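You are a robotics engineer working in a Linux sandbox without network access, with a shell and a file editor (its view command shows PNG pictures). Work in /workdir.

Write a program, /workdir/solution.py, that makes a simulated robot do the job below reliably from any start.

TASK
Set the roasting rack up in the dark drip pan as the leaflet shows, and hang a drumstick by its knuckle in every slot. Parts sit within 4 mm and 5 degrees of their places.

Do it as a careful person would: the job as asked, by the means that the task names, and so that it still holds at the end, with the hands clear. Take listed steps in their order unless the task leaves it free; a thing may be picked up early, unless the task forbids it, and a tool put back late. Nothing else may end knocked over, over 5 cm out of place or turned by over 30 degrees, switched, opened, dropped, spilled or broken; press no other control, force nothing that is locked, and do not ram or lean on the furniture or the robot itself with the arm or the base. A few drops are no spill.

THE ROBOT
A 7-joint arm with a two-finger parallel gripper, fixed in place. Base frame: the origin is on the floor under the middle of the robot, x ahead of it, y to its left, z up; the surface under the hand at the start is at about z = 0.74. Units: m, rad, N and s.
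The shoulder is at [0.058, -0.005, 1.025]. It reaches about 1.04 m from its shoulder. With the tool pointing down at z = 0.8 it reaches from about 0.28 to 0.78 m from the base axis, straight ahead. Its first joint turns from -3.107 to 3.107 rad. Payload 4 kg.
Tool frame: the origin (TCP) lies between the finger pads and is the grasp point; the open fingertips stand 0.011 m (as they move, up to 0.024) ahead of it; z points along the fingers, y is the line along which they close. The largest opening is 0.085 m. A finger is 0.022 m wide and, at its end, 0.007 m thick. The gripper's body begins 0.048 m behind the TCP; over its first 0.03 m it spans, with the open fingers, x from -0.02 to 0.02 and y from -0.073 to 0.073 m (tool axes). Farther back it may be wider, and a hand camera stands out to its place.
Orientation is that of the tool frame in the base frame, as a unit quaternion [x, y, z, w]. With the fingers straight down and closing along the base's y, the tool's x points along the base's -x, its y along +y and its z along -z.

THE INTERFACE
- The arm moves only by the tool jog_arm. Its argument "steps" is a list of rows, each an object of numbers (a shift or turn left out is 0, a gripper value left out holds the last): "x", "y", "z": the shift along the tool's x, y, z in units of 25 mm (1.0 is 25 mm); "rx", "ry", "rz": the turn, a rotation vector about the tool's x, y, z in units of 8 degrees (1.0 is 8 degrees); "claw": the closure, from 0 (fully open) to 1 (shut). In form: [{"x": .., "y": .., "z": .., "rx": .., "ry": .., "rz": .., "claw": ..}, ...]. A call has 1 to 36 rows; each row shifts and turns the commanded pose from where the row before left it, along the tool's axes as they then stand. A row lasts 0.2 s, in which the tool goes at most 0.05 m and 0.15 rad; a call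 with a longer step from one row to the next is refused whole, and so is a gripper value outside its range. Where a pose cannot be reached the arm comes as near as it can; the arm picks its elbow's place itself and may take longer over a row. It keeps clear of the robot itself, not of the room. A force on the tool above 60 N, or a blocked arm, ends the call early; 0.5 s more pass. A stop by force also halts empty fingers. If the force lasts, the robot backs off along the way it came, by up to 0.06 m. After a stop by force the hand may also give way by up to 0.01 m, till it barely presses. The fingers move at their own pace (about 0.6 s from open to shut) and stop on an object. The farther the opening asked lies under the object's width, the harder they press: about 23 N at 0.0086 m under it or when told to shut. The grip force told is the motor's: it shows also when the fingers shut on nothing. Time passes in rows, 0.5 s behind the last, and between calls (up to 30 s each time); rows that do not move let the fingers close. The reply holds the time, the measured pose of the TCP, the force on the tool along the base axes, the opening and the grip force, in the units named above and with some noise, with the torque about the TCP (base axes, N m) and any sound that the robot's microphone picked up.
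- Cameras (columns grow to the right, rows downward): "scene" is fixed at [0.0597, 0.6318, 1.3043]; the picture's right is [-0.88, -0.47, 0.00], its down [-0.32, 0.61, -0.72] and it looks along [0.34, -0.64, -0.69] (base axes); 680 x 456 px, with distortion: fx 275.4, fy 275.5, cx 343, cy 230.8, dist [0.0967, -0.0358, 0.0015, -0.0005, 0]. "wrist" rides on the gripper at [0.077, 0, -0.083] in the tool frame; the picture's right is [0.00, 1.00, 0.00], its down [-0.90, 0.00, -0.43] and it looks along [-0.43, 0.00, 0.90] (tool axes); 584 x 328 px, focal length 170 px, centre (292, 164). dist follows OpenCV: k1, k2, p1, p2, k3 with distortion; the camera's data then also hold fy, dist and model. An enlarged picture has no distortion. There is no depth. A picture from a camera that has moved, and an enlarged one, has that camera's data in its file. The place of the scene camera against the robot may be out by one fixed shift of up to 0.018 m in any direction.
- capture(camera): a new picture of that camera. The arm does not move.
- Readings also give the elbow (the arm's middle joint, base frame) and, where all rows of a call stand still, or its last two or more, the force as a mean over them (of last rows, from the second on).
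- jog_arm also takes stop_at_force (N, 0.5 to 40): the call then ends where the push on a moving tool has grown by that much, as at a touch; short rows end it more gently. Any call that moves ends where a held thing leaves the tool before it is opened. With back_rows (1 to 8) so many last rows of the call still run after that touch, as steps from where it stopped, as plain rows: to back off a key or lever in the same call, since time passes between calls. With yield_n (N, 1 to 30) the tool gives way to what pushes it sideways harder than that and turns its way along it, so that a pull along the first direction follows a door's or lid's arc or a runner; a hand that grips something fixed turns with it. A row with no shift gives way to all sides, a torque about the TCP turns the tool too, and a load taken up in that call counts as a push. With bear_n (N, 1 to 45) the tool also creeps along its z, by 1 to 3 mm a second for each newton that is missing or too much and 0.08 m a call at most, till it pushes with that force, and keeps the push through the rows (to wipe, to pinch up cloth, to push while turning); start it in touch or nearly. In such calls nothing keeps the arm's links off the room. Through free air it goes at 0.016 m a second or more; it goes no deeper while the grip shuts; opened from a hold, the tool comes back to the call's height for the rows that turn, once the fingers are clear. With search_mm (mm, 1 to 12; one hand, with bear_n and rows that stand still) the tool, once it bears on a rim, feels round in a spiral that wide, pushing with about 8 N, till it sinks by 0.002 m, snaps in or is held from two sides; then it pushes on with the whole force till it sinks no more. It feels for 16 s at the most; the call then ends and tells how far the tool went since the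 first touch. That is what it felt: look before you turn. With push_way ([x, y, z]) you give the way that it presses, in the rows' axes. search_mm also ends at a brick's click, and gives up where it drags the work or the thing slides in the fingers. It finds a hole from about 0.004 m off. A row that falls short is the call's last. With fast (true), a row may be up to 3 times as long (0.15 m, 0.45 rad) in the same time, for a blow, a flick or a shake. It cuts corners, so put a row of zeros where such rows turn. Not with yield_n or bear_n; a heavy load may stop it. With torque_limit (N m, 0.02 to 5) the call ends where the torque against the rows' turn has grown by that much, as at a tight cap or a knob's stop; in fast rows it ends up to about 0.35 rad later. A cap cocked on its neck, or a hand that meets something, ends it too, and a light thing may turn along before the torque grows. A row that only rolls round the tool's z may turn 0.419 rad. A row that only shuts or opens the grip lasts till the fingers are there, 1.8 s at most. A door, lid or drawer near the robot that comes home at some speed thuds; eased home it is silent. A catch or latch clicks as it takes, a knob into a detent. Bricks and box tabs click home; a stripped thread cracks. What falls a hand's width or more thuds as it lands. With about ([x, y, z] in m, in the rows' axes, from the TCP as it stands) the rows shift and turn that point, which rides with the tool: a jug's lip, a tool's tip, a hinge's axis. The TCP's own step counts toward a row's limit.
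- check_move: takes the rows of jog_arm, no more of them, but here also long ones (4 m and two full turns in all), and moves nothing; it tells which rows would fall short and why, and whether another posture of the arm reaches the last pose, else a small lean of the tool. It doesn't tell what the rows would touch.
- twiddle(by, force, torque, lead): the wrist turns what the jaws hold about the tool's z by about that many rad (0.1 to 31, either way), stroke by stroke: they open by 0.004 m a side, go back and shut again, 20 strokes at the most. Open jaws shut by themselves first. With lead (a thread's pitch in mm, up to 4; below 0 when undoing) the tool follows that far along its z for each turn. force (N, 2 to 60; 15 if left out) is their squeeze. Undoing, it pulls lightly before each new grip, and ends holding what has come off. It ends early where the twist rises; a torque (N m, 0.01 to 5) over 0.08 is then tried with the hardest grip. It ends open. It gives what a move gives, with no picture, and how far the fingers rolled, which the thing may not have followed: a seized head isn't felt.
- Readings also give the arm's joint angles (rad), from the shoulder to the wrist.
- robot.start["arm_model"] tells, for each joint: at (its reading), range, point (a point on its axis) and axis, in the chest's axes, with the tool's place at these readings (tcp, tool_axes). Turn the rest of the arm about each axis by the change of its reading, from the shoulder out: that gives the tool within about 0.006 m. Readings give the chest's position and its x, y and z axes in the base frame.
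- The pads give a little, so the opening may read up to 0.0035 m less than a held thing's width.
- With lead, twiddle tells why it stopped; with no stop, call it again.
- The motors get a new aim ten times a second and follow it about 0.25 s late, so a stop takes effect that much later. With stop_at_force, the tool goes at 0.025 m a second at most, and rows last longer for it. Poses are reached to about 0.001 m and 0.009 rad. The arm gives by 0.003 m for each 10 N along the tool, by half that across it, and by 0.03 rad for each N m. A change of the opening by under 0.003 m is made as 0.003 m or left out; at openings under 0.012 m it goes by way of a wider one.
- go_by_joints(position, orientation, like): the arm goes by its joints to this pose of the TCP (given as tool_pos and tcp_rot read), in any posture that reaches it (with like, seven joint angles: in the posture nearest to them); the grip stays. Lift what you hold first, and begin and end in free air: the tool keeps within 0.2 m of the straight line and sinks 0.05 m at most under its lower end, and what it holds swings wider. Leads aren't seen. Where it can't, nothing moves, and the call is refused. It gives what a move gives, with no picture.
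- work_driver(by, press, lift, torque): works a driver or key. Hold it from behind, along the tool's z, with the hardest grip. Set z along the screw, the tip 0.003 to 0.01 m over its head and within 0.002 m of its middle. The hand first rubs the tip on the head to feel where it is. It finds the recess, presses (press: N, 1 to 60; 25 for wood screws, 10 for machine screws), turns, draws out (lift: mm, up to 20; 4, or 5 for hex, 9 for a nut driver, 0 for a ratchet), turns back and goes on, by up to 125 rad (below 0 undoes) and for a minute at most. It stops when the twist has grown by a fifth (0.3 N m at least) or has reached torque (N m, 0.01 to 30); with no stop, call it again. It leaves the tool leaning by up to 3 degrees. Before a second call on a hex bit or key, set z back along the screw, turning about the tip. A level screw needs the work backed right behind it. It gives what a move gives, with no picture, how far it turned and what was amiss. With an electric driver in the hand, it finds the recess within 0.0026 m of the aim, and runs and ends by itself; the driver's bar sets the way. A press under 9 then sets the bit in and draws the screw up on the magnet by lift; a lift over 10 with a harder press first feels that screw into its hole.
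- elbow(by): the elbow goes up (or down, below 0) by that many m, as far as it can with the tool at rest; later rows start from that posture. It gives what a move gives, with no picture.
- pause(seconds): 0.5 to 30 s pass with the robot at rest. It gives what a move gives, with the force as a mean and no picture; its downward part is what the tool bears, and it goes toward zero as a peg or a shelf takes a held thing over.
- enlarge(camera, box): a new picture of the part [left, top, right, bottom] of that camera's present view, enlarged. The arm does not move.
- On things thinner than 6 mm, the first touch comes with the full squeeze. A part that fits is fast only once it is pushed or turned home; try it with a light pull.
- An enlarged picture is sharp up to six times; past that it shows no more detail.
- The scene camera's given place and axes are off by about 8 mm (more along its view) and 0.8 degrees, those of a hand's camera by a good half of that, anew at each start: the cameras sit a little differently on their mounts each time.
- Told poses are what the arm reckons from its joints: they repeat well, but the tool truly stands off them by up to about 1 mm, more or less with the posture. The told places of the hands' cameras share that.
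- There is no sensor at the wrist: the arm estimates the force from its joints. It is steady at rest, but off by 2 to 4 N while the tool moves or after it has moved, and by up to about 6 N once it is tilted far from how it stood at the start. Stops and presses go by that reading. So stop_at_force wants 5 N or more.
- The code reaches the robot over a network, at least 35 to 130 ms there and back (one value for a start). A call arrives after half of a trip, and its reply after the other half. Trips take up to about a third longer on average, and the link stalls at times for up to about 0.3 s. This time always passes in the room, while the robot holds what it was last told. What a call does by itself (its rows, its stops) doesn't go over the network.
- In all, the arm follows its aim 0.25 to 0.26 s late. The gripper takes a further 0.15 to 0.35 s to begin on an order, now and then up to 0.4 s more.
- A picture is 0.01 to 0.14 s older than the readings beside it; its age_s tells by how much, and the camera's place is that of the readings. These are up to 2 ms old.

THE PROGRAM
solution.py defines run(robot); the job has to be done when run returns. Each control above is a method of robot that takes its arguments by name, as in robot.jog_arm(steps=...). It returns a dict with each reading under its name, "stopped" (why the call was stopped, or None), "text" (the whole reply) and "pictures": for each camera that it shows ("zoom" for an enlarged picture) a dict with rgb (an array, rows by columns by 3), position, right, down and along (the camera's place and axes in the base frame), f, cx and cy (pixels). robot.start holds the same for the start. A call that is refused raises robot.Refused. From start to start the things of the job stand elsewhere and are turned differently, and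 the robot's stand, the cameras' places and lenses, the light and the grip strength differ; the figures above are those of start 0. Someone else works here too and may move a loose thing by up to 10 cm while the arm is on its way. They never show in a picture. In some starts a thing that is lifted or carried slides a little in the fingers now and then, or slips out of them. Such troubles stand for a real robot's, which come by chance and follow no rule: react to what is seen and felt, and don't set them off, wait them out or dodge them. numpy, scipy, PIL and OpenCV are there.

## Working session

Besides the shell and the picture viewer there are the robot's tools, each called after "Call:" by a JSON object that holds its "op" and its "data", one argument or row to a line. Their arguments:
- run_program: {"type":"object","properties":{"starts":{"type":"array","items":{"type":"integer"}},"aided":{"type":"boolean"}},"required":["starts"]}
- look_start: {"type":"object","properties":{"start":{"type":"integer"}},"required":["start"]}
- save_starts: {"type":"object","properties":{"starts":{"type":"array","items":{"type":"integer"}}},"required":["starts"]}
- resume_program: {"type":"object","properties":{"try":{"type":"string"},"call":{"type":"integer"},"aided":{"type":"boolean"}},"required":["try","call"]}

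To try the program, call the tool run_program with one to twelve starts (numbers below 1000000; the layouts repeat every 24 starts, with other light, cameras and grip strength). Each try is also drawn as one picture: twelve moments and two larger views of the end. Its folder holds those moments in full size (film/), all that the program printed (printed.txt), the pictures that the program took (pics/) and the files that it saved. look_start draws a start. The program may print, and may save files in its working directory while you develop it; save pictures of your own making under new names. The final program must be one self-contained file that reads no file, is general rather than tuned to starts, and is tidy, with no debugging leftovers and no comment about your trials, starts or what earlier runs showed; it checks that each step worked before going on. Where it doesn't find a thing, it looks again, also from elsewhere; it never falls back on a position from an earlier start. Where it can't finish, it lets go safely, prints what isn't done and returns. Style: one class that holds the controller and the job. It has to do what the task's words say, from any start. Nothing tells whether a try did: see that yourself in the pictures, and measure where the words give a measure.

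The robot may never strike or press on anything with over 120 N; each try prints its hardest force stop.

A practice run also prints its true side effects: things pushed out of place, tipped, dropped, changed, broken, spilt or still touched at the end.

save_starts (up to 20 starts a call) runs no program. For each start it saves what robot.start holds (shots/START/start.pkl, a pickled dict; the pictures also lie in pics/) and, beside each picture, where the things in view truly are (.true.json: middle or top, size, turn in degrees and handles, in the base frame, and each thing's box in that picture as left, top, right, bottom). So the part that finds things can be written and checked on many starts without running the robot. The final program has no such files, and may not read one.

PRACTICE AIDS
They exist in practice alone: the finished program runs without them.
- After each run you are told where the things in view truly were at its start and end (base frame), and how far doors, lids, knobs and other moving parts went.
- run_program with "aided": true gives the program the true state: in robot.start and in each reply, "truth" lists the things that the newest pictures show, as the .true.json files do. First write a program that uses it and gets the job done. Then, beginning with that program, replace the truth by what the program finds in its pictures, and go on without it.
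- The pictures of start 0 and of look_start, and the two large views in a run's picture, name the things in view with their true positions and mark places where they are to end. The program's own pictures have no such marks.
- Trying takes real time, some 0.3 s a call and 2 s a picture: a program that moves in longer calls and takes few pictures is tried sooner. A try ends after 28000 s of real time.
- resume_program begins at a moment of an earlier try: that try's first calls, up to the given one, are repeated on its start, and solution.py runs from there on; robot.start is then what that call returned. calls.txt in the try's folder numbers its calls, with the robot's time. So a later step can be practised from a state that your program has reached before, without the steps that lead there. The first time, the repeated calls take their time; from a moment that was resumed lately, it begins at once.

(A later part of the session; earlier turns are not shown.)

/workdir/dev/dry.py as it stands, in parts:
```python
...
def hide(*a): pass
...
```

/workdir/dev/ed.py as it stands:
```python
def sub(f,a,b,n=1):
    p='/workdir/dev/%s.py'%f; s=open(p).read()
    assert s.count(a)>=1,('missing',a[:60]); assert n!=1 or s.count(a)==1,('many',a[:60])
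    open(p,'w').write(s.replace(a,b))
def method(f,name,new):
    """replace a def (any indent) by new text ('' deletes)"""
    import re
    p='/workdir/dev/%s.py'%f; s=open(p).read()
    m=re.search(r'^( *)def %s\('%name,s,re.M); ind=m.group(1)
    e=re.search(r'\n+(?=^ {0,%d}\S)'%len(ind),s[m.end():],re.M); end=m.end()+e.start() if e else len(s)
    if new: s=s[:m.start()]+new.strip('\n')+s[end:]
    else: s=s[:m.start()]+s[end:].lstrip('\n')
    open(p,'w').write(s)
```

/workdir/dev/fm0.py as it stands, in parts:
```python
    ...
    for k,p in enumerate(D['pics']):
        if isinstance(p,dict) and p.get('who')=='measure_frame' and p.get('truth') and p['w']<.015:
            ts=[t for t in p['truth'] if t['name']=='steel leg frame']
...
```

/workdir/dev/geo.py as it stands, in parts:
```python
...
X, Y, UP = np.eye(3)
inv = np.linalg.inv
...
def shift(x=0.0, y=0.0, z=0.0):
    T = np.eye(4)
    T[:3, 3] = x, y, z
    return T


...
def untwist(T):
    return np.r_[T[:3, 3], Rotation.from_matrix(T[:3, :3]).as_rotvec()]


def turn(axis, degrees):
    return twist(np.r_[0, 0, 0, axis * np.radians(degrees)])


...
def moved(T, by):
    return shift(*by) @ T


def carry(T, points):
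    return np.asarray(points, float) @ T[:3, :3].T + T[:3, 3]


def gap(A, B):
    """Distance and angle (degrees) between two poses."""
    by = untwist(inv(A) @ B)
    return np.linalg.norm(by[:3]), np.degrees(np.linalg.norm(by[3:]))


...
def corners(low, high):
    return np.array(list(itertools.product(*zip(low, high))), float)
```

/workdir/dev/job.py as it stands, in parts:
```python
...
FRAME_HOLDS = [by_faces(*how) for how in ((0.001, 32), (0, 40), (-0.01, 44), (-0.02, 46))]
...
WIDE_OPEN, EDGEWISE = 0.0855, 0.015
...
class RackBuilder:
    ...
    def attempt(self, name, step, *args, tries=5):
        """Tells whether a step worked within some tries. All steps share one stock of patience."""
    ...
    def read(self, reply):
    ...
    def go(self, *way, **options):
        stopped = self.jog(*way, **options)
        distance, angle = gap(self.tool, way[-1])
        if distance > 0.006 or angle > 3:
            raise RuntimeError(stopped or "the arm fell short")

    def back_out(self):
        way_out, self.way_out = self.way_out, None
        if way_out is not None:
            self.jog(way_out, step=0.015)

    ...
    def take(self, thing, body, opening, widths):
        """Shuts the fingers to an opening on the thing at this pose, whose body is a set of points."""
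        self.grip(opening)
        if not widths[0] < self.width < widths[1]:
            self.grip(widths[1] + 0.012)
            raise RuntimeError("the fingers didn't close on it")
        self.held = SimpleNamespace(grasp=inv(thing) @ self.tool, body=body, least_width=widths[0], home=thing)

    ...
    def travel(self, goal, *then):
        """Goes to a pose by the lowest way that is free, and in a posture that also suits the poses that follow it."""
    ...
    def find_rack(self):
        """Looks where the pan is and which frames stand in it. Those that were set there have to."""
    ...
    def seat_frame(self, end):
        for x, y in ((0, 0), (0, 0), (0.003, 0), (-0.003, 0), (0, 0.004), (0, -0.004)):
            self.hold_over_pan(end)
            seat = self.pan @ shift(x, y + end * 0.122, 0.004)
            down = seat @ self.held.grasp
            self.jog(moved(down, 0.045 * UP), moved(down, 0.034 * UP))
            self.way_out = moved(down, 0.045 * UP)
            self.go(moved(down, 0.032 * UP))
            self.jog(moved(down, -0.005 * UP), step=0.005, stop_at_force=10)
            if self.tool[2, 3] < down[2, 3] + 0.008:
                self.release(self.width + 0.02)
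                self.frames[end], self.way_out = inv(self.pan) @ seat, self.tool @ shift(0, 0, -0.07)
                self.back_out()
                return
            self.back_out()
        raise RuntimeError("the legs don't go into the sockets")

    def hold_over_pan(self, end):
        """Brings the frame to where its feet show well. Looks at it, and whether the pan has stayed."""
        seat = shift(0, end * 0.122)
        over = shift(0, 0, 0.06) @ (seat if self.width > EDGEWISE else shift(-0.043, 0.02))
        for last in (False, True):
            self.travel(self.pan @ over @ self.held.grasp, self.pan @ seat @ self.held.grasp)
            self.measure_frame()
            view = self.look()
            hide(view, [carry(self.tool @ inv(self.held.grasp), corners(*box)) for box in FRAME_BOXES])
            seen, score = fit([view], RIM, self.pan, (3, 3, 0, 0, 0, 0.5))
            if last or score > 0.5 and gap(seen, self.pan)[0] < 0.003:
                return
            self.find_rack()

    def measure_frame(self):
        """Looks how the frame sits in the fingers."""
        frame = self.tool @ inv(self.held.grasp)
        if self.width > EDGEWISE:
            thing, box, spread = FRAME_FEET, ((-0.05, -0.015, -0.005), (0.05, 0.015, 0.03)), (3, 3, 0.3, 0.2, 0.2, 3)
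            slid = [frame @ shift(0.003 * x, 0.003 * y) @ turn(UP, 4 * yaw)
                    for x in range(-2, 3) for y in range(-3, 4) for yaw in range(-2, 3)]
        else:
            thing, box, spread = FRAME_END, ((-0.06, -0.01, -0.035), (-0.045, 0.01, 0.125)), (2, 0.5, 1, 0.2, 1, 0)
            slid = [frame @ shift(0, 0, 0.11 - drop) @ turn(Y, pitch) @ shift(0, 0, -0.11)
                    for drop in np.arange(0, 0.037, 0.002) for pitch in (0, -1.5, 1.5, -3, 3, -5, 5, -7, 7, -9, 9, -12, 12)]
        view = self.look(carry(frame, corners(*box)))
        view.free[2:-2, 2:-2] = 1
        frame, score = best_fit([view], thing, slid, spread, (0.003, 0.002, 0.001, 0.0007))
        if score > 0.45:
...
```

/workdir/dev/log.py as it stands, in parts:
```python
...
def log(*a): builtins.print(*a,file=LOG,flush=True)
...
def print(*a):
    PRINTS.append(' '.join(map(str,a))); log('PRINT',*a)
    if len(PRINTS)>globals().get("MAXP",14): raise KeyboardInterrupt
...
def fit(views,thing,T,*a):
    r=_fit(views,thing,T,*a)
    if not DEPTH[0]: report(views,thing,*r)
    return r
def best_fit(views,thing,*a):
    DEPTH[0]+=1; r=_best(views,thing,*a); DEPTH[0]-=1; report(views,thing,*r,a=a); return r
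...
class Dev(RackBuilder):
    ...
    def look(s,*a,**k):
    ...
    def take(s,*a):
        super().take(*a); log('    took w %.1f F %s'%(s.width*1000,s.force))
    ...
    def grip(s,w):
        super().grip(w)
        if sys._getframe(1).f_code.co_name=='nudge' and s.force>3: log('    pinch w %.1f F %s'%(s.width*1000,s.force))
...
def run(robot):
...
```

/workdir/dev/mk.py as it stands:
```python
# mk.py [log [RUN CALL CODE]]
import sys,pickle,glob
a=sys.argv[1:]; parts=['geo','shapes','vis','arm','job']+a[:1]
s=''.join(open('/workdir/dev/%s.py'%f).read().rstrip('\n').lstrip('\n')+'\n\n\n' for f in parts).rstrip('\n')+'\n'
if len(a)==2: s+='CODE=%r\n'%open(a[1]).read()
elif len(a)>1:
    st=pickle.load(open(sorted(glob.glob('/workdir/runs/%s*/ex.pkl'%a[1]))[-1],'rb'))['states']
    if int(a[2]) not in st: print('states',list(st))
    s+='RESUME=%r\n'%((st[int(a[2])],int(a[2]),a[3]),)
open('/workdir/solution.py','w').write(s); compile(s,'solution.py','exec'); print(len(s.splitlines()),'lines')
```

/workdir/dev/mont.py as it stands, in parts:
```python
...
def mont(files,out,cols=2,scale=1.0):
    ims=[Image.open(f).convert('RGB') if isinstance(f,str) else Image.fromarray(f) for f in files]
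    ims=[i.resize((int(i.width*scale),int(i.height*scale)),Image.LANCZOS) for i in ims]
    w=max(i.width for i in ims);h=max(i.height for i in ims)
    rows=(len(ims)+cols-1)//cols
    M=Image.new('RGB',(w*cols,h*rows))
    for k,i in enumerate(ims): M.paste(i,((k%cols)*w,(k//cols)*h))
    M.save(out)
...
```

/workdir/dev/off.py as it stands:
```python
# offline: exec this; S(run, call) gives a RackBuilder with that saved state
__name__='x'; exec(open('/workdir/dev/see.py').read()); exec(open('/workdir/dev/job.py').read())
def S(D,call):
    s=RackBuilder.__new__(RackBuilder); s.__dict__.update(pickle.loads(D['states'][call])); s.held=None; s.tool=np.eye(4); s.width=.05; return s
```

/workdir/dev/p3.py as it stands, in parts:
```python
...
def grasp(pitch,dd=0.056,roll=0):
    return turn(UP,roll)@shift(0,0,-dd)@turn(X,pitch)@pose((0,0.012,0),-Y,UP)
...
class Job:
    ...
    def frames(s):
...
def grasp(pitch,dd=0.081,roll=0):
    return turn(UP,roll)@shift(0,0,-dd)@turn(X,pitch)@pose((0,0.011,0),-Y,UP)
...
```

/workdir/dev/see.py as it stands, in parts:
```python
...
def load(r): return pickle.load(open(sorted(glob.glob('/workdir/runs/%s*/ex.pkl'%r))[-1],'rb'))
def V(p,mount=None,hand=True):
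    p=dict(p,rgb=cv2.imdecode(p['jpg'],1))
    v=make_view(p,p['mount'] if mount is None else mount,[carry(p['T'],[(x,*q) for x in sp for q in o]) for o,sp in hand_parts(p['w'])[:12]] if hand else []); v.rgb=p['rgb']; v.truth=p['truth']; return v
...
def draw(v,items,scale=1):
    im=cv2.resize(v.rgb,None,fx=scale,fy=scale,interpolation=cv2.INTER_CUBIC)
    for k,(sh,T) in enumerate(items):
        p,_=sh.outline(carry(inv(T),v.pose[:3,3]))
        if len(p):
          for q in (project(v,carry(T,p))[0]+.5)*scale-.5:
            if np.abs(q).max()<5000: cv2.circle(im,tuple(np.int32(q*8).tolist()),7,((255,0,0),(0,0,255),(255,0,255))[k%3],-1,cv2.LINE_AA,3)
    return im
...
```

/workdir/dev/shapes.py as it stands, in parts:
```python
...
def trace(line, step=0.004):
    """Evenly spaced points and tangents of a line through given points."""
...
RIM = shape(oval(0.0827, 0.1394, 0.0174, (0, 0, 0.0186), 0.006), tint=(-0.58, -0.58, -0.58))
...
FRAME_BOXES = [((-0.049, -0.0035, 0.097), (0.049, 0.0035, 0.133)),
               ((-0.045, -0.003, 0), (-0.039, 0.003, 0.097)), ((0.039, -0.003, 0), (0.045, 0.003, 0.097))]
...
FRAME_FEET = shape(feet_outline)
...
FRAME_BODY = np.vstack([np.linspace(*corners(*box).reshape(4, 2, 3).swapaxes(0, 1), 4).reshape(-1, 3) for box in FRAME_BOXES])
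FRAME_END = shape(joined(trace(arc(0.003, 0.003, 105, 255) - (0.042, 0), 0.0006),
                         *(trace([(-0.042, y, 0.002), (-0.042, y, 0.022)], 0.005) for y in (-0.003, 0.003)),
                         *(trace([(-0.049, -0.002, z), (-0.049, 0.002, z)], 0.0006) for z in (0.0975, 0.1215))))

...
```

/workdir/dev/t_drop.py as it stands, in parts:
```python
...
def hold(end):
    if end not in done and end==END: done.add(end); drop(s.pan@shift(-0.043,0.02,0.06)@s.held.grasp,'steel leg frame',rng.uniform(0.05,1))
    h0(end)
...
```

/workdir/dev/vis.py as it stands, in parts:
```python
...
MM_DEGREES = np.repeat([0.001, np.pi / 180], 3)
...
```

```bash
cd /workdir && python - <<'E'
import sys; sys.path.insert(0,'/workdir/dev')
from ed import *
sub('shapes',"""*(trace([(-0.049, -0.002, z), (-0.049, 0.002, z)], 0.0006) for z in (0.0975, 0.1215))))""",
"""*(trace([(-0.0485, -0.002, z), (-0.0485, 0.002, z)], 0.0006) for z in (0.099, 0.122))))""")
method('job','hold_over_pan','''    def hold_over_pan(self, end):
        """Brings the frame over the pan, looks whether that has stayed, and finds out how the frame sits in the fingers."""
        seat, edgewise = shift(0, end * 0.122), self.width > EDGEWISE
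        for last in (False, True):
            over = self.pan @ shift(0, 0, 0.06)
            self.travel(over @ (seat if edgewise else shift()) @ self.held.grasp, self.pan @ seat @ self.held.grasp)
            view = self.look()
            hide(view, [carry(self.tool @ inv(self.held.grasp), corners(*box)) for box in FRAME_BOXES])
            seen, score = fit([view], RIM, self.pan, (3, 3, 0, 0, 0, 0.5))
            if last or score > 0.5 and gap(seen, self.pan)[0] < 0.003:
                break
            self.find_rack()
        if not edgewise:
            self.feel_frame()
            self.go(over @ shift(-0.043, 0.02) @ self.held.grasp)
        self.measure_frame(edgewise)

    def feel_frame(self):
        """Stands the frame on the pan's floor. If it has slid down in the fingers, they loosen and take it anew there."""
        self.held.grasp, self.way_out = self.held.first_grasp, self.tool
        down = self.pan @ shift(0, 0, 0.002) @ self.held.grasp
        self.jog(moved(down, -0.005 * UP), step=0.004, stop_at_force=8)
        if self.tool[2, 3] > down[2, 3] + 0.003:
            self.grip(0.014)
            self.go(down, step=0.01)
            self.grip(0)
        self.back_out()
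''')
method('job','measure_frame','''    def measure_frame(self, edgewise):
        """Looks how the frame sits in the fingers."""
        frame = self.tool @ inv(self.held.grasp)
        if edgewise:
            thing, box, spread = FRAME_FEET, ((-0.05, -0.015, -0.005), (0.05, 0.015, 0.03)), (3, 3, 0.3, 0.2, 0.2, 3)
            slid = [frame @ shift(0.003 * x, 0.003 * y) @ turn(UP, 4 * yaw)
                    for x in range(-2, 3) for y in range(-3, 4) for yaw in range(-2, 3)]
        else:
            thing, box, spread = FRAME_END, ((-0.06, -0.01, -0.02), (-0.045, 0.01, 0.125)), (2, 0.5, 0.7, 0.2, 1, 0)
            slid = [frame @ shift(0.003 * x, 0, 0.11) @ turn(Y, pitch) @ shift(0, 0, -0.11)
                    for x in range(-2, 3) for pitch in range(-6, 7, 2)]
        view = self.look(carry(frame, corners(*box)))
        view.free[2:-2, 2:-2] = 1
        frame, score = best_fit([view], thing, slid, spread, (0.003, 0.002, 0.001, 0.0007))
        if score > 0.45:
            self.held.grasp = inv(frame) @ self.tool
''')
sub('job',"""        self.held = SimpleNamespace(grasp=inv(thing) @ self.tool, body=body, least_width=widths[0], home=thing)""",
"""        grasp = inv(thing) @ self.tool
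        self.held = SimpleNamespace(grasp=grasp, first_grasp=grasp, body=body, least_width=widths[0], home=thing)""")
E
cat >> dev/log.py <<'E'
_jog=Dev.jog
def jog(s,*w,**k):
    r=_jog(s,*w,**k); who=sys._getframe(1).f_code.co_name
    if who in('feel_frame','seat_frame') and k.get('stop_at_force'): log('    touch',who,'%.1f'%((s.tool[2,3]-w[-1][2,3]-.005)*1000),bool(r),s.robot.last['wrist_force'])
    return r
Dev.jog=jog
E
cat > dev/t_slide.py <<'E'
rng=np.random.default_rng(int(s.robot.start['pictures']['wrist']['rgb'].sum()))
run.__globals__['MAXP']=26
s.attempt("pan", s.survey); s.attempt("far", s.set_frame, 1); s.attempt("near", s.set_frame, -1)
for i in range(6):
    end=(1,-1)[i%2]; drop=rng.choice([rng.uniform(0,.02),rng.uniform(.02,.032)]); pitch=rng.uniform(-4,4)*(1+drop/.025)
    frame=s.pan@shift(0,end*.122,.004); hold=FRAME_HOLDS[rng.choice([0,0,1])]
    true=shift(0,0,.11)@turn(Y,-pitch)@shift(0,0,drop-.11)@hold.grasp
    g=frame@true; s.grip(.034); s.travel(g@shift(0,0,-.07),g); s.go(g); s.take(frame,FRAME_BODY,0,hold.widths); s.frames.pop(end)
    s.held.grasp=s.held.first_grasp=hold.grasp; s.way_out=moved(s.tool,.05*UP); s.upset=True
    log('INJECT drop %.0f pitch %.1f'%(drop*1000,pitch))
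    try: s.back_out(); s.upset=False
    except RuntimeError: pass
    if not s.attempt('frame',s.set_frame,end): break
print('OK')
E
python dev/mk.py log dev/t_slide.py
```

```text
1587 lines
```

Call:
{"op": "run_program", "data": {
  "starts": [81,97,101,104],
  "aided": true
}}

```text
start 81: the program ran to its end; ended at 431 s after 230 calls; force stops 0; side effects: none; picture: runs/041_start81/film.png
truly, at the start (base frame, m): dark drip pan middle [0.553, 0.233, 0.767], turned -45.0 degrees; steel leg frame middle [0.791, -0.024, 0.824], turned -45.0 degrees; steel leg frame middle [0.848, 0.033, 0.824], turned -45.0 degrees; slotted steel plate middle [0.234, 0.484, 0.764], turned 106.0 degrees; chicken drumstick middle [0.337, 0.293, 0.77], turned 48.0 degrees; chicken drumstick middle [0.393, 0.34, 0.77], turned 45.0 degrees; chicken drumstick middle [0.442, 0.391, 0.77], turned 40.0 degrees; chicken drumstick middle [0.501, 0.445, 0.77], turned 44.0 degrees; chicken drumstick middle [0.613, 0.017, 0.77], turned -140.0 degrees; chicken drumstick middle [0.657, 0.072, 0.77], turned -134.0 degrees; chicken drumstick middle [0.718, 0.122, 0.77], turned -136.0 degrees; chicken drumstick middle [0.768, 0.173, 0.77], turned -131.0 degrees; green cutting board middle [0.553, 0.233, 0.746], turned -45.0 degrees
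truly, at the end (base frame, m): dark drip pan middle [0.548, 0.103, 0.767], turned 4.0 degrees; steel leg frame middle [0.556, -0.018, 0.822], turned 4.0 degrees; steel leg frame middle [0.539, 0.224, 0.823], turned -176.0 degrees; slotted steel plate middle [0.234, 0.484, 0.764], turned 106.0 degrees; chicken drumstick middle [0.337, 0.293, 0.77], turned 48.0 degrees; chicken drumstick middle [0.393, 0.34, 0.77], turned 45.0 degrees; chicken drumstick middle [0.442, 0.391, 0.77], turned 40.0 degrees; chicken drumstick middle [0.501, 0.445, 0.77], turned 44.0 degrees; chicken drumstick middle [0.684, 0.037, 0.77], turned -159.0 degrees; chicken drumstick middle [0.693, 0.101, 0.77], turned -166.0 degrees; chicken drumstick middle [0.725, 0.126, 0.77], turned -150.0 degrees; chicken drumstick middle [0.768, 0.173, 0.77], turned -131.0 degrees; green cutting board middle [0.553, 0.233, 0.746], turned -45.0 degrees; frame stand middle [0.82, 0.005, 0.767], turned -45.0 degrees
Traceback (most recent call last):
  File "solution.py", line 1573, in run
    elif 'CODE' in globals(): s.__init__(Proxy(robot)); exec(CODE,dict(globals(),s=s))
                                                        ~~~~^^^^^^^^^^^^^^^^^^^^^^^^^^
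  File "<string>", line 8, in <module>
  File "solution.py", line 817, in travel
    raise RuntimeError("there is no free way")
RuntimeError: there is no free way

far: the pan or a frame in it isn't in sight

start 97: the program ran to its end; ended at 719 s after 360 calls; force stops 0; side effects: none; picture: runs/041_start97/film.png
truly, at the start (base frame, m): dark drip pan middle [0.494, 0.274, 0.767], turned -43.0 degrees; steel leg frame middle [0.742, 0.027, 0.824], turned -43.0 degrees; steel leg frame middle [0.797, 0.085, 0.824], turned -43.0 degrees; slotted steel plate middle [0.208, 0.582, 0.764], turned -106.0 degrees; chicken drumstick middle [0.277, 0.325, 0.77], turned 50.0 degrees; chicken drumstick middle [0.33, 0.375, 0.77], turned 47.0 degrees; chicken drumstick middle [0.378, 0.428, 0.77], turned 43.0 degrees; chicken drumstick middle [0.435, 0.484, 0.77], turned 46.0 degrees; chicken drumstick middle [0.563, 0.06, 0.77], turned -137.0 degrees; chicken drumstick middle [0.605, 0.117, 0.77], turned -131.0 degrees; chicken drumstick middle [0.664, 0.169, 0.77], turned -134.0 degrees; chicken drumstick middle [0.711, 0.222, 0.77], turned -129.0 degrees; green cutting board middle [0.494, 0.274, 0.746], turned -43.0 degrees; frame stand middle [0.771, 0.057, 0.767], turned -43.0 degrees
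truly, at the end (base frame, m): dark drip pan middle [0.494, 0.276, 0.767], turned -43.0 degrees; steel leg frame middle [0.41, 0.188, 0.822], turned -43.0 degrees; steel leg frame middle [0.577, 0.365, 0.822], turned -43.0 degrees; slotted steel plate middle [0.208, 0.582, 0.764], turned -106.0 degrees; chicken drumstick middle [0.277, 0.325, 0.77], turned 50.0 degrees; chicken drumstick middle [0.33, 0.375, 0.77], turned 47.0 degrees; chicken drumstick middle [0.378, 0.428, 0.77], turned 43.0 degrees; chicken drumstick middle [0.435, 0.484, 0.77], turned 46.0 degrees; chicken drumstick middle [0.563, 0.06, 0.77], turned -137.0 degrees; chicken drumstick middle [0.605, 0.117, 0.77], turned -131.0 degrees; chicken drumstick middle [0.664, 0.169, 0.77], turned -134.0 degrees; chicken drumstick middle [0.711, 0.222, 0.77], turned -129.0 degrees; green cutting board middle [0.494, 0.274, 0.746], turned -43.0 degrees; frame stand middle [0.77, 0.057, 0.767], turned -43.0 degrees; drumstick rack leaflet middle [0.738, 0.531, 0.873], turned -28.0 degrees
near: it slipped out of the fingers | near: it lay badly and has been laid down anew | frame: the pan or a frame in it isn't in sight | frame: it lay badly and has been laid down anew | OK

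start 101: the program ran to its end; ended at 232 s after 146 calls; force stops 0; side effects: dr leg0 is still touched; picture: runs/041_start101/film.png
truly, at the start (base frame, m): dark drip pan middle [0.523, 0.24, 0.767], turned -46.0 degrees; steel leg frame middle [0.759, -0.019, 0.824], turned -46.0 degrees; steel leg frame middle [0.816, 0.036, 0.824], turned -46.0 degrees; slotted steel plate middle [0.245, 0.497, 0.764], turned -28.0 degrees; chicken drumstick middle [0.309, 0.302, 0.77], turned 47.0 degrees; chicken drumstick middle [0.365, 0.349, 0.77], turned 44.0 degrees; chicken drumstick middle [0.415, 0.399, 0.77], turned 40.0 degrees; chicken drumstick middle [0.474, 0.452, 0.77], turned 43.0 degrees; chicken drumstick middle [0.582, 0.023, 0.77], turned -140.0 degrees; chicken drumstick middle [0.626, 0.077, 0.77], turned -134.0 degrees; chicken drumstick middle [0.687, 0.127, 0.77], turned -136.0 degrees; chicken drumstick middle [0.737, 0.177, 0.77], turned -132.0 degrees; green cutting board middle [0.523, 0.24, 0.746], turned -46.0 degrees
truly, at the end (base frame, m): dark drip pan middle [0.721, 0.177, 0.775], turned -90.0 degrees; steel leg frame middle [0.705, 0.117, 1.011], turned -101.0 degrees; steel leg frame middle [0.848, 0.181, 0.819], turned -90.0 degrees; slotted steel plate middle [0.245, 0.497, 0.764], turned -28.0 degrees; chicken drumstick middle [0.309, 0.302, 0.77], turned 47.0 degrees; chicken drumstick middle [0.365, 0.349, 0.77], turned 44.0 degrees; chicken drumstick middle [0.415, 0.399, 0.77], turned 40.0 degrees; chicken drumstick middle [0.474, 0.452, 0.77], turned 43.0 degrees; chicken drumstick middle [0.572, 0.016, 0.77], turned -140.0 degrees; chicken drumstick middle [0.609, 0.062, 0.771], turned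 -145.0 degrees; chicken drumstick middle [0.649, 0.059, 0.771], turned -115.0 degrees; chicken drumstick middle [0.711, 0.05, 0.77], turned -125.0 degrees; frame stand middle [0.807, -0.025, 0.767], turned -49.0 degrees; green cutting board middle [0.523, 0.24, 0.746], turned -46.0 degrees; drumstick rack leaflet middle [0.815, 0.438, 0.873], turned -42.0 degrees
frame: the pan or a frame in it isn't in sight | frame: there is no free way | frame: the pan or a frame in it isn't in sight | frame: the pan or a frame in it isn't in sight | frame: the pan or a frame in it isn't in sight | OK

start 104: the program ran to its end; ended at 267 s after 163 calls; force stops 0; side effects: dr leg0 is still touched; picture: runs/041_start104/film.png
truly, at the start (base frame, m): dark drip pan middle [0.447, 0.31, 0.767], turned -46.0 degrees; steel leg frame middle [0.682, 0.05, 0.824], turned -46.0 degrees; steel leg frame middle [0.739, 0.106, 0.824], turned -46.0 degrees; slotted steel plate middle [0.205, 0.562, 0.764], turned -46.0 degrees; chicken drumstick middle [0.233, 0.373, 0.77], turned 47.0 degrees; chicken drumstick middle [0.289, 0.42, 0.77], turned 44.0 degrees; chicken drumstick middle [0.34, 0.47, 0.77], turned 39.0 degrees; chicken drumstick middle [0.4, 0.523, 0.77], turned 43.0 degrees; chicken drumstick middle [0.505, 0.093, 0.77], turned -141.0 degrees; chicken drumstick middle [0.55, 0.147, 0.77], turned -135.0 degrees; chicken drumstick middle [0.611, 0.196, 0.77], turned -137.0 degrees; chicken drumstick middle [0.661, 0.247, 0.77], turned -132.0 degrees; green cutting board middle [0.447, 0.31, 0.746], turned -46.0 degrees
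truly, at the end (base frame, m): dark drip pan middle [0.528, 0.282, 0.767], turned -112.0 degrees; steel leg frame middle [0.551, 0.317, 0.859], turned -139.0 degrees; steel leg frame middle [0.642, 0.236, 0.823], turned -112.0 degrees; slotted steel plate middle [0.205, 0.562, 0.764], turned -46.0 degrees; chicken drumstick middle [0.233, 0.373, 0.77], turned 47.0 degrees; chicken drumstick middle [0.289, 0.42, 0.77], turned 44.0 degrees; chicken drumstick middle [0.34, 0.47, 0.77], turned 39.0 degrees; chicken drumstick middle [0.4, 0.523, 0.77], turned 43.0 degrees; chicken drumstick middle [0.496, 0.087, 0.77], turned -140.0 degrees; chicken drumstick middle [0.531, 0.13, 0.771], turned -146.0 degrees; chicken drumstick middle [0.575, 0.122, 0.77], turned -135.0 degrees; chicken drumstick middle [0.629, 0.121, 0.77], turned -121.0 degrees; green cutting board middle [0.447, 0.31, 0.746], turned -46.0 degrees; drumstick rack leaflet middle [0.619, 0.624, 0.873], turned -33.0 degrees; frame stand middle [0.727, 0.05, 0.767], turned -46.0 degrees
frame: the pan or a frame in it isn't in sight | frame: the arm fell short | frame: the arm fell short | frame: the arm fell short | frame: the arm fell short | OK
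```

```bash
cd /workdir && for d in runs/041_*; do echo "== $d"; grep -E "INJECT|touch|measure_frame|PRINT|MOVED|hold_over|hold |fit_frame" $d/log.txt | grep -v -- "-24[0-9]\.\| 24[0-9]\." | awk 'NR>6' | cut -c1-100 | head -52; done
```

```text
== runs/041_start101
    touch feel_frame 2.4 True [0.4, -2.2, -0.5]
    fit 12 FRAME_END measure_frame 0.97 [-0.5  0.2  1.2  0.1 -0.2  0.3] 
    touch seat_frame 0.9 False [0.4, -1.2, 6.1]
    fit 13 FRAME fit_frame 0.63 [-0.4 -1.   0.5 -1.1 -0.   0.3] 
    fit 14 FRAME fit_frame 0.35 [-0.3 81.8 -0.5 -0.7 -0.   0.3] 
    fit 14 FRAME fit_frame 0.78 [ 0.3  1.5 -0.5  2.   0.   0.4] 
    hold 0 [350. -11.   5.]
    fit 15 FRAME fit_frame 0.19 [-0.2 81.1 -0.5  2.1  0.   0.3] 
    fit 15 FRAME fit_frame 0.85 [ 0.1  1.  -0.5  1.4  0.   0.2] 
    fit 16 RIM hold_over_pan 0.81 [ 0.7  0.  -0.   0.   0.   0.6] 
    touch feel_frame 1.7 True [1.1, -0.4, -1.0]
    fit 17 FRAME_END measure_frame 0.94 [ 0.4  0.6  0.7 -0.   0.2  0.6] 
    touch seat_frame 0.5 True [1.1, -0.7, 0.1]
    fit 18 FRAME fit_frame 0.67 [-0.5 -1.2  0.5 -1.1 -0.   0.3] 
    fit 18 FRAME fit_frame 0.73 [ 0.1  0.6 -0.5  1.2  0.   0.3] 
INJECT drop 4 pitch 4.2
    fit 19 RIM hold_over_pan 0.83 [ 0.3  0.  -0.   0.   0.   0.6] 
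    touch feel_frame 8.6 True [2.3, -0.6, -0.6]
    fit 20 FRAME_END measure_frame 0.87 [ 1.3  0.7 -0.5  0.1  0.4  0.3] 
    touch seat_frame -0.5 False [2.6, -3.2, 5.6]
    fit 21 FRAME fit_frame 0.60 [ 0.3  0.9 -0.5  1.1  0.   0.7] 
    fit 21 FRAME fit_frame 0.74 [ 0.6  1.  -0.5  1.2  0.   0.6] 
INJECT drop 31 pitch 8.9
    fit 22 RIM hold_over_pan 0.83 [-0.1  0.3 -0.   0.   0.   0.8] 
    touch feel_frame 37.9 True [1.7, -1.3, -1.4]
    fit 23 FRAME_END measure_frame 0.52 [ 2.6  0.1 -1.9  0.1  5.5  0.4] 
    touch seat_frame 12.4 True [1.6, -2.1, -5.3]
    fit 24 RIM hold_over_pan 0.30 [   5.1 -112.6  -19.     0.     0.    -1.6] 
PRINT Trouble with frame: the pan or a frame in it isn't in sight
    fit 30 FRAME fit_frame 0.32 [ 4.  -7.3  3.5  2.9  0.   0.5] 
    fit 30 FRAME fit_frame 0.46 [ -31.9  -71.5 -144.5    0.    -0.   -19.5] 
PRINT Trouble with frame: there is no free way
PRINT Trouble with frame: the pan or a frame in it isn't in sight
PRINT Trouble with frame: the pan or a frame in it isn't in sight
PRINT Trouble with frame: the pan or a frame in it isn't in sight
PRINT OK
== runs/041_start104
    touch feel_frame 2.1 True [-1.5, -1.0, 1.4]
    fit 12 FRAME_END measure_frame 0.87 [ 0.6  0.2 -0.3 -0.2  0.2  0.1] 
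    touch seat_frame 0.1 False [-1.9, -1.8, 7.8]
    fit 13 FRAME fit_frame 0.63 [-0.3  0.5  0.4  0.1 -0.  -0. ] 
    fit 14 FRAME fit_frame 0.27 [-0.1 82.5 -0.6 -0.6 -0.   0. ] 
    fit 14 FRAME fit_frame 0.77 [-0.1  2.4 -0.6  1.9 -0.   0.2] 
    hold 0 [351. -10.   5.]
    fit 15 FRAME fit_frame 0.13 [-0.1 82.6 -0.6  0.   0.   0.2] 
    fit 15 FRAME fit_frame 0.86 [-0.2  2.4 -0.6  1.6  0.   0.2] 
    fit 16 RIM hold_over_pan 0.85 [-0.9  2.  -0.1  0.   0.  -0.1] 
    touch feel_frame 1.3 True [-1.4, -0.8, 1.4]
    fit 17 FRAME_END measure_frame 0.91 [ 0.2 -0.3  0.2  0.1 -0.2  0.2] 
    touch seat_frame 1.1 True [-1.5, -1.1, 1.3]
    fit 18 FRAME fit_frame 0.63 [-0.4  1.2  0.4  0.1 -0.  -0.1] 
    fit 18 FRAME fit_frame 0.72 [-0.6  0.8  0.4  1.2 -0.  -0.1] 
INJECT drop 9 pitch 1.4
    fit 19 RIM hold_over_pan 0.84 [-1.5  1.7 -0.1  0.   0.   0.1] 
    touch feel_frame 12.4 True [-1.8, -0.9, -1.0]
    fit 20 FRAME_END measure_frame 0.87 [ 1.   0.1 -1.4 -0.   0.8 -0.2] 
    touch seat_frame -0.9 False [-2.4, -3.5, 6.8]
    fit 21 FRAME fit_frame 0.63 [ 0.1  0.9  0.4  0.  -0.  -0. ] 
    fit 21 FRAME fit_frame 0.74 [-0.1  0.5  0.4  1.2 -0.  -0. ] 
INJECT drop 30 pitch -6.6
    fit 22 RIM hold_over_pan 0.83 [-1.2  1.3 -0.1  0.   0.   0. ] 
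    touch feel_frame 35.1 True [-1.6, -1.1, 0.0]
    fit 23 FRAME_END measure_frame 0.47 [ 3.4  0.5 -1.   0.  -5.6 -0.3] 
    touch seat_frame 28.6 True [-1.7, -0.6, -0.3]
    fit 24 RIM hold_over_pan 0.88 [-1.6  1.2 -0.1  0.   0.  -0.1] 
    touch feel_frame 0.1 True [-2.1, -0.6, 1.3]
    fit 25 FRAME_END measure_frame 0.53 [ 3.3  0.4 -1.9  0.3 -5.5 -0.1] 
    touch seat_frame 13.0 True [-1.6, 0.1, -4.2]
    fit 26 RIM hold_over_pan 0.20 [   0.8 -116.6  -18.1    0.     0.    -1. ] 
PRINT Trouble with frame: the pan or a frame in it isn't in sight
    fit 31 FRAME fit_frame 0.65 [-0.5 -0.9 -0.5 -1.3 -0.   0.2] 
    fit 31 FRAME fit_frame 0.11 [ -42.5 -118.5 -113.5   -2.2   -0.2   10.2] 
    fit 32 RIM hold_over_pan 0.62 [-2.1  1.5  0.   0.   0.   0.8] 
    touch feel_frame 5.4 True [0.2, -1.2, 0.4]
PRINT Trouble with frame: the arm fell short
    fit 33 FRAME fit_frame 0.65 [-0.7 -1.2 -0.5 -1.5 -0.   0.1] 
    fit 33 FRAME fit_frame 0.12 [  23.2 -120.6 -132.5   -2.4   -0.3   13.2] 
    fit 34 RIM hold_over_pan 0.70 [-2.2 -1.   0.   0.   0.   0.8] 
    touch feel_frame -0.2 True [-0.9, -1.2, -0.1]
PRINT Trouble with frame: the arm fell short
    fit 35 FRAME fit_frame 0.64 [-0.5 -1.3 -0.5 -1.5 -0.   0.2] 
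    fit 35 FRAME fit_frame 0.11 [  23.5 -120.5 -132.5   -2.3   -0.3   13.2] 
    fit 36 RIM hold_over_pan 0.71 [-2.1 -1.3  0.   0.   0.   1. ] 
    touch feel_frame -0.2 True [-0.1, -0.9, 1.0]
PRINT Trouble with frame: the arm fell short
    fit 37 FRAME fit_frame 0.65 [-0.8 -1.2 -0.5 -1.3 -0.   0.2] 
    fit 37 FRAME fit_frame 0.11 [  21.5 -119.5 -132.5   -2.7   -0.3   12.2] 
    fit 38 RIM hold_over_pan 0.69 [-2.5 -1.1  0.   0.   0.   0.9] 
    touch feel_frame -0.3 False [-1.5, -2.9, 7.4]
== runs/041_start81
    touch feel_frame 7.0 True [-1.8, 2.6, 0.1]
    fit 12 FRAME_END measure_frame 0.84 [ 1.2 -0.7 -1.   0.1  0.6 -0.1] 
    touch seat_frame 28.3 True [-1.5, 0.7, -0.4]
    fit 13 RIM hold_over_pan 0.89 [-1.2  0.2  0.1  0.   0.   0.1] 
    touch feel_frame 3.3 True [-0.8, 2.4, 0.4]
    fit 14 FRAME_END measure_frame 0.54 [ 3.8 -1.5 -0.9  0.1 -6.6 -0.2] 
    touch seat_frame 27.9 True [0.3, 1.2, 0.4]
    fit 15 RIM hold_over_pan 0.90 [-0.8  0.1  0.1  0.   0.   0.1] 
    touch feel_frame 0.6 True [-0.7, 1.5, 0.5]
    fit 16 FRAME_END measure_frame 0.55 [ 4.  -2.  -1.3 -0.2 -7.2 -0. ] 
    touch seat_frame 16.1 True [-1.4, 0.7, -1.1]
    fit 17 RIM hold_over_pan 0.26 [  2.3 115.5 -11.9   0.    0.    0.8] 
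    fit 21 FRAME fit_frame 0.15 [  25.6  -15.9 -202.5   -2.1   -1.2   59. ] 
    fit 21 FRAME fit_frame 0.40 [-170.4 -162.6   -1.5   -1.9   -0.9   49. ] 
    fit 22 RIM hold_over_pan 0.94 [-1.1  0.2  0.   0.   0.  -0.1] 
    touch feel_frame 5.9 True [-0.2, 3.2, -1.2]
    fit 23 FRAME_END measure_frame 0.52 [-55.8   0.   -1.7   0.1   5.   -0.2] 
    touch seat_frame -2.4 True [-0.9, 2.5, 0.2]
    MOVED steel leg frame [0.596, 0.163, 0.767] 0.0 89
    fit 24 FRAME fit_frame 0.10 [-56.1  61.3  55.5   2.1   0.1   3.9] 
    fit 24 FRAME fit_frame 0.21 [ -40.2 -182.2   55.5   -2.6   -0.1    3.9] 
    fit 25 FRAME fit_frame 0.12 [-56.3  61.4  55.5   0.2   0.    3.9] 
    fit 25 FRAME fit_frame 0.19 [ -40.  -182.1   55.5   -1.6   -0.1    3.9] 
    fit 26 FRAME fit_frame 0.08 [-56.1  62.   55.5   2.1   0.1   4. ] 
    fit 26 FRAME fit_frame 0.45 [ -39.2 -181.6   55.5   -0.5   -0.     4. ] 
    fit 27 FRAME fit_frame 0.23 [-56.8  61.7  55.5   2.7   0.1   3.9] 
    fit 27 FRAME fit_frame 0.22 [ -39.7 -181.7   55.5   -2.    -0.1    3.9] 
PRINT Trouble with far: the pan or a frame in it isn't in sight
    fit 28 FRAME fit_frame 0.12 [-56.4  61.5  55.5   2.2   0.1   3.9] 
    fit 28 FRAME fit_frame 0.16 [ -40.1 -182.    55.5   -0.3   -0.     3.9] 
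    fit 29 FRAME fit_frame 0.26 [-0.3 82.2 -0.4 -0.7  0.  -0.1] 
    fit 29 FRAME fit_frame 0.78 [-0.4  2.  -0.4  2.  -0.   0. ] 
    fit 30 FRAME fit_frame 0.24 [-0.  82.1 -0.4 -1.2 -0.  -0. ] 
    fit 30 FRAME fit_frame 0.79 [-0.2  2.3 -0.4  1.9  0.  -0.1] 
    fit 31 FRAME fit_frame 0.18 [ 0.2 81.6 -0.4 -3.  -0.   0. ] 
    fit 31 FRAME fit_frame 0.78 [ 0.2  1.6 -0.4  1.9  0.  -0. ] 
    fit 32 FRAME fit_frame 0.35 [-0.5 82.5 -0.4 -0.7 -0.   0. ] 
    fit 32 FRAME fit_frame 0.73 [-0.5  2.5 -0.5  2.   0.  -0. ] 
    hold 4 [ 55. 122.  17.]
    fit 39 RIM hold_over_pan 0.77 [-0.3  1.1  0.   0.   0.  -0.4] 
    fit 40 FRAME_FEET measure_frame 0.71 [ 0.2 -1.1  0.6  0.2 -0.1  0.2] 
    touch seat_frame 0.2 True [3.2, 0.4, 0.2]
    fit 41 FRAME fit_frame 0.66 [ 0.5  0.   0.5  0.8  0.  -0.1] 
    fit 41 FRAME fit_frame 0.19 [-169.6 -162.6   -1.5    0.6    0.3   48.9] 
    fit 42 FRAME fit_frame 0.27 [-0.1 82.1 -0.4 -0.7  0.  -0.1] 
    fit 42 FRAME fit_frame 0.81 [-0.2  2.  -0.4  2.  -0.  -0. ] 
    hold 0 [ 235. -142.    5.]
    fit 43 FRAME fit_frame 0.17 [-0.3 81.4 -0.4 -1.5  0.  -0.1] 
    fit 43 FRAME fit_frame 0.74 [-0.7  1.5 -0.4  1.9 -0.  -0.1] 
    fit 44 RIM hold_over_pan 0.92 [-2.   0.1  0.   0.   0.  -0.2] 
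    touch feel_frame 4.9 True [0.5, 2.8, -1.0]
    fit 45 FRAME_END measure_frame 0.94 [-0.3 -1.6 -2.  -0.3  1.1 -0.2] 
== runs/041_start97
    touch feel_frame 1.9 True [-0.3, 1.0, 0.1]
    fit 12 FRAME_END measure_frame 0.87 [ 0.5 -0.2  1.3 -0.3 -0.7  0. ] 
    touch seat_frame 0.7 False [-1.8, 1.1, 7.2]
    fit 13 FRAME fit_frame 0.65 [-0.   0.8  0.3 -0.9 -0.   0.1] 
    fit 14 FRAME fit_frame 0.25 [ 0.5 83.2 -0.7 -1.3 -0.   0.2] 
    fit 14 FRAME fit_frame 0.77 [ 0.6  3.1 -0.7  2.2  0.   0.3] 
    hold 0 [350. -10.   5.]
    fit 15 FRAME fit_frame 0.12 [ 0.7 81.4 -0.7  1.6 -0.   0.1] 
    fit 15 FRAME fit_frame 0.81 [ 0.7  1.4 -0.7  1.6 -0.   0.2] 
    fit 16 RIM hold_over_pan 0.84 [-0.4  0.7 -0.2  0.   0.   0.3] 
    touch feel_frame 2.2 True [0.6, 1.1, -1.6]
PRINT Trouble with near: it slipped out of the fingers
    MOVED steel leg frame [0.517, 0.328, 0.759] -38.0 90
    fit 17 FRAME fit_frame 0.60 [ 0.1 -1.4 -0.7 -1.7 -0.   0.1] 
    fit 17 FRAME fit_frame 0.29 [   5.  -177.    63.3   -0.8    0.    -5. ] 
    fit 18 FRAME fit_frame 0.30 [350.3 -53.9   0.3  -1.5  -0.   -0. ] 
    fit 18 FRAME fit_frame 0.35 [ 350.4 -133.5    0.3    2.7   -0.     0. ] 
    fit 19 FRAME fit_frame 0.15 [349.9 -53.1   0.3   1.7   0.    0.1] 
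    fit 19 FRAME fit_frame 0.34 [ 349.8 -133.1    0.3    2.7    0.     0.1] 
    fit 20 FRAME fit_frame 0.15 [350.4 -53.6   0.3   1.7   0.    0.2] 
    fit 20 FRAME fit_frame 0.25 [ 350.8 -133.7    0.3   -0.7   -0.     0.2] 
    fit 21 FRAME fit_frame 0.38 [350.1 -53.4   0.3  -1.2  -0.   -0. ] 
    fit 21 FRAME fit_frame 0.32 [ 350.1 -133.2    0.3   -0.4   -0.     0.1] 
    hold 46 [-14. -11.   9.]
PRINT Trouble with near: it lay badly and has been laid down anew
    MOVED steel leg frame [0.498, 0.278, 0.759] 137.0 90
    fit 28 FRAME fit_frame 0.55 [-0.6  0.6  0.3  0.   0.   0.1] 
    fit 28 FRAME fit_frame 0.31 [  0.6 126.5  63.3   0.9   0.   -0. ] 
    fit 29 FRAME fit_frame 0.88 [-0.6  0.6  0.3  0.1  0.   0.2] 
    fit 29 FRAME fit_frame 0.32 [ -0.2 126.7  63.3   1.4   0.    0.1] 
    fit 30 FRAME fit_frame 0.28 [349.5 -51.    1.3  -1.4   0.   -0.1] 
    fit 30 FRAME fit_frame 0.30 [-350.    14.3   64.3   -2.     0.    -0.2] 
    fit 31 FRAME fit_frame 0.16 [349.3 -50.9   1.3   1.7   0.    0. ] 
    fit 31 FRAME fit_frame 0.34 [-349.6   14.1   64.3   -2.7   -0.     0.1] 
    fit 32 FRAME fit_frame 0.13 [349.5 -51.4   1.3   1.9   0.    0.3] 
    fit 32 FRAME fit_frame 0.24 [-350.5   14.8   64.3    0.7    0.     0.3] 
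    fit 33 FRAME fit_frame 0.36 [349.4 -51.1   1.3  -1.3  -0.   -0. ] 
    fit 33 FRAME fit_frame 0.34 [-349.9   14.    64.3    0.4    0.     0.1] 
    hold 22 [-2. 71.  7.]
    fit 40 RIM hold_over_pan 0.60 [ 1.9  1.5 -0.2  0.   0.  -0.1] 
    fit 41 FRAME_FEET measure_frame 0.81 [ 1.1  0.4  0.8  0.2  0.3 -0.2] 
    touch seat_frame 0.1 True [0.0, -1.2, -0.5]
    fit 42 FRAME fit_frame 0.57 [-0.2  1.   0.3 -0.  -0.  -0. ] 
    fit 42 FRAME fit_frame 0.74 [ 0.8  0.5  0.3  1.2  0.  -0. ] 
INJECT drop 30 pitch 0.4
    fit 43 RIM hold_over_pan 0.86 [-0.1  0.4 -0.2  0.   0.   0.1] 
    touch feel_frame 31.9 True [-0.3, 2.4, -0.4]
    fit 44 FRAME_END measure_frame 0.93 [ 1.6 -0.1 -1.7 -0.1  0.4 -0.1] 
    touch seat_frame -0.6 False [-0.6, 0.6, 6.8]
    fit 45 FRAME fit_frame 0.57 [-0.5  1.   0.3 -0.1 -0.   0. ] 
    fit 45 FRAME fit_frame 0.74 [0.4 0.5 0.3 1.1 0.  0. ] 
INJECT drop 16 pitch 3.5
```

```bash
cd /workdir && python - <<'E'
exec(open('/workdir/dev/off.py').read())
ims=[]
for r,ks in(('041_start81',(11,12,13,14,16,45)),('041_start101',(20,22,23)),('041_start104',(22,23,25))):
    D=load(r)
    for k in ks:
        p=D['pics'][k]; v=V(p); t=min([t for t in v.truth if t['name']=='steel leg frame'],key=lambda t:np.linalg.norm(t['centre']-p['T'][:3,3]))
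        lean=np.degrees(np.arccos(-p['T'][2,2])); hold=min(FRAME_HOLDS[:4],key=lambda h:abs(np.degrees(np.arccos(-h.grasp[2,2]))-lean)); nom=p['T']@inv(hold.grasp)
        print(r,k,p['who'],p['w'],'centre in nominal',(carry(inv(nom),t['centre'])*1000-(0,0,66.5)).round(1),'tilt',t['tilt'],[(untwist(inv(nom)@T)/MM_DEGREES).round(1) for j,n,T,s in D['fits'] if j==k and n=='FRAME_END'])
        if p['who']=='measure_frame':
            im=draw(v,[(FRAME_END,T) for j,n,T,s in D['fits'] if j==k],2.5); ims.append(im[:,630:830])
mont(ims,'/workdir/m1.png',9,1)
E
```

```text
041_start81 11 hold_over_pan 0.0067 centre in nominal [ 2.1 -0.2 -3.1] tilt 5 []
041_start81 12 measure_frame 0.0067 centre in nominal [6.3 0.7 1. ] tilt 0 [array([ 6.9, -0.4,  0. , -0.2,  1.2, -0. ])]
041_start81 13 hold_over_pan 0.0067 centre in nominal [ 8.4 -0.1  0.4] tilt 4 []
041_start81 14 measure_frame 0.0067 centre in nominal [10.6  0.4  1.2] tilt 0 [array([13.6, -1.4,  0.2, -0.2, -5.9, -0. ])]
041_start81 16 measure_frame 0.0067 centre in nominal [10.3  0.8  1.9] tilt 0 [array([13.1, -1.2,  0.6, -0.2, -6.2, -0. ])]
041_start81 45 measure_frame 0.0067 centre in nominal [4.5 0.3 2.1] tilt 0 [array([ 4.5, -1.1,  0.1, -0.1,  0.8, -0.1])]
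041_start101 20 measure_frame 0.0068 centre in nominal [-6.8  0.7  1.9] tilt 0 [array([-5.6,  1.3,  1.4, -0. ,  0.5, -0. ])]
041_start101 22 hold_over_pan 0.0072 centre in nominal [ -6.6   0.1 -29.4] tilt 9 []
041_start101 23 measure_frame 0.0068 centre in nominal [-21.6   0.    2.4] tilt 1 [array([-18.8,  -0.1,   0.5,  -0. ,   5.4,   0. ])]
041_start104 22 hold_over_pan 0.0073 centre in nominal [  5.4   0.2 -28.4] tilt 6 []
041_start104 23 measure_frame 0.0066 centre in nominal [14.5 -0.6  1.8] tilt 1 [array([18.3, -0.1,  0.8, -0. , -5.9, -0. ])]
041_start104 25 measure_frame 0.0066 centre in nominal [14.2  0.4  2.6] tilt 0 [array([17.6,  0.4,  0.7, -0. , -5.6, -0. ])]
```

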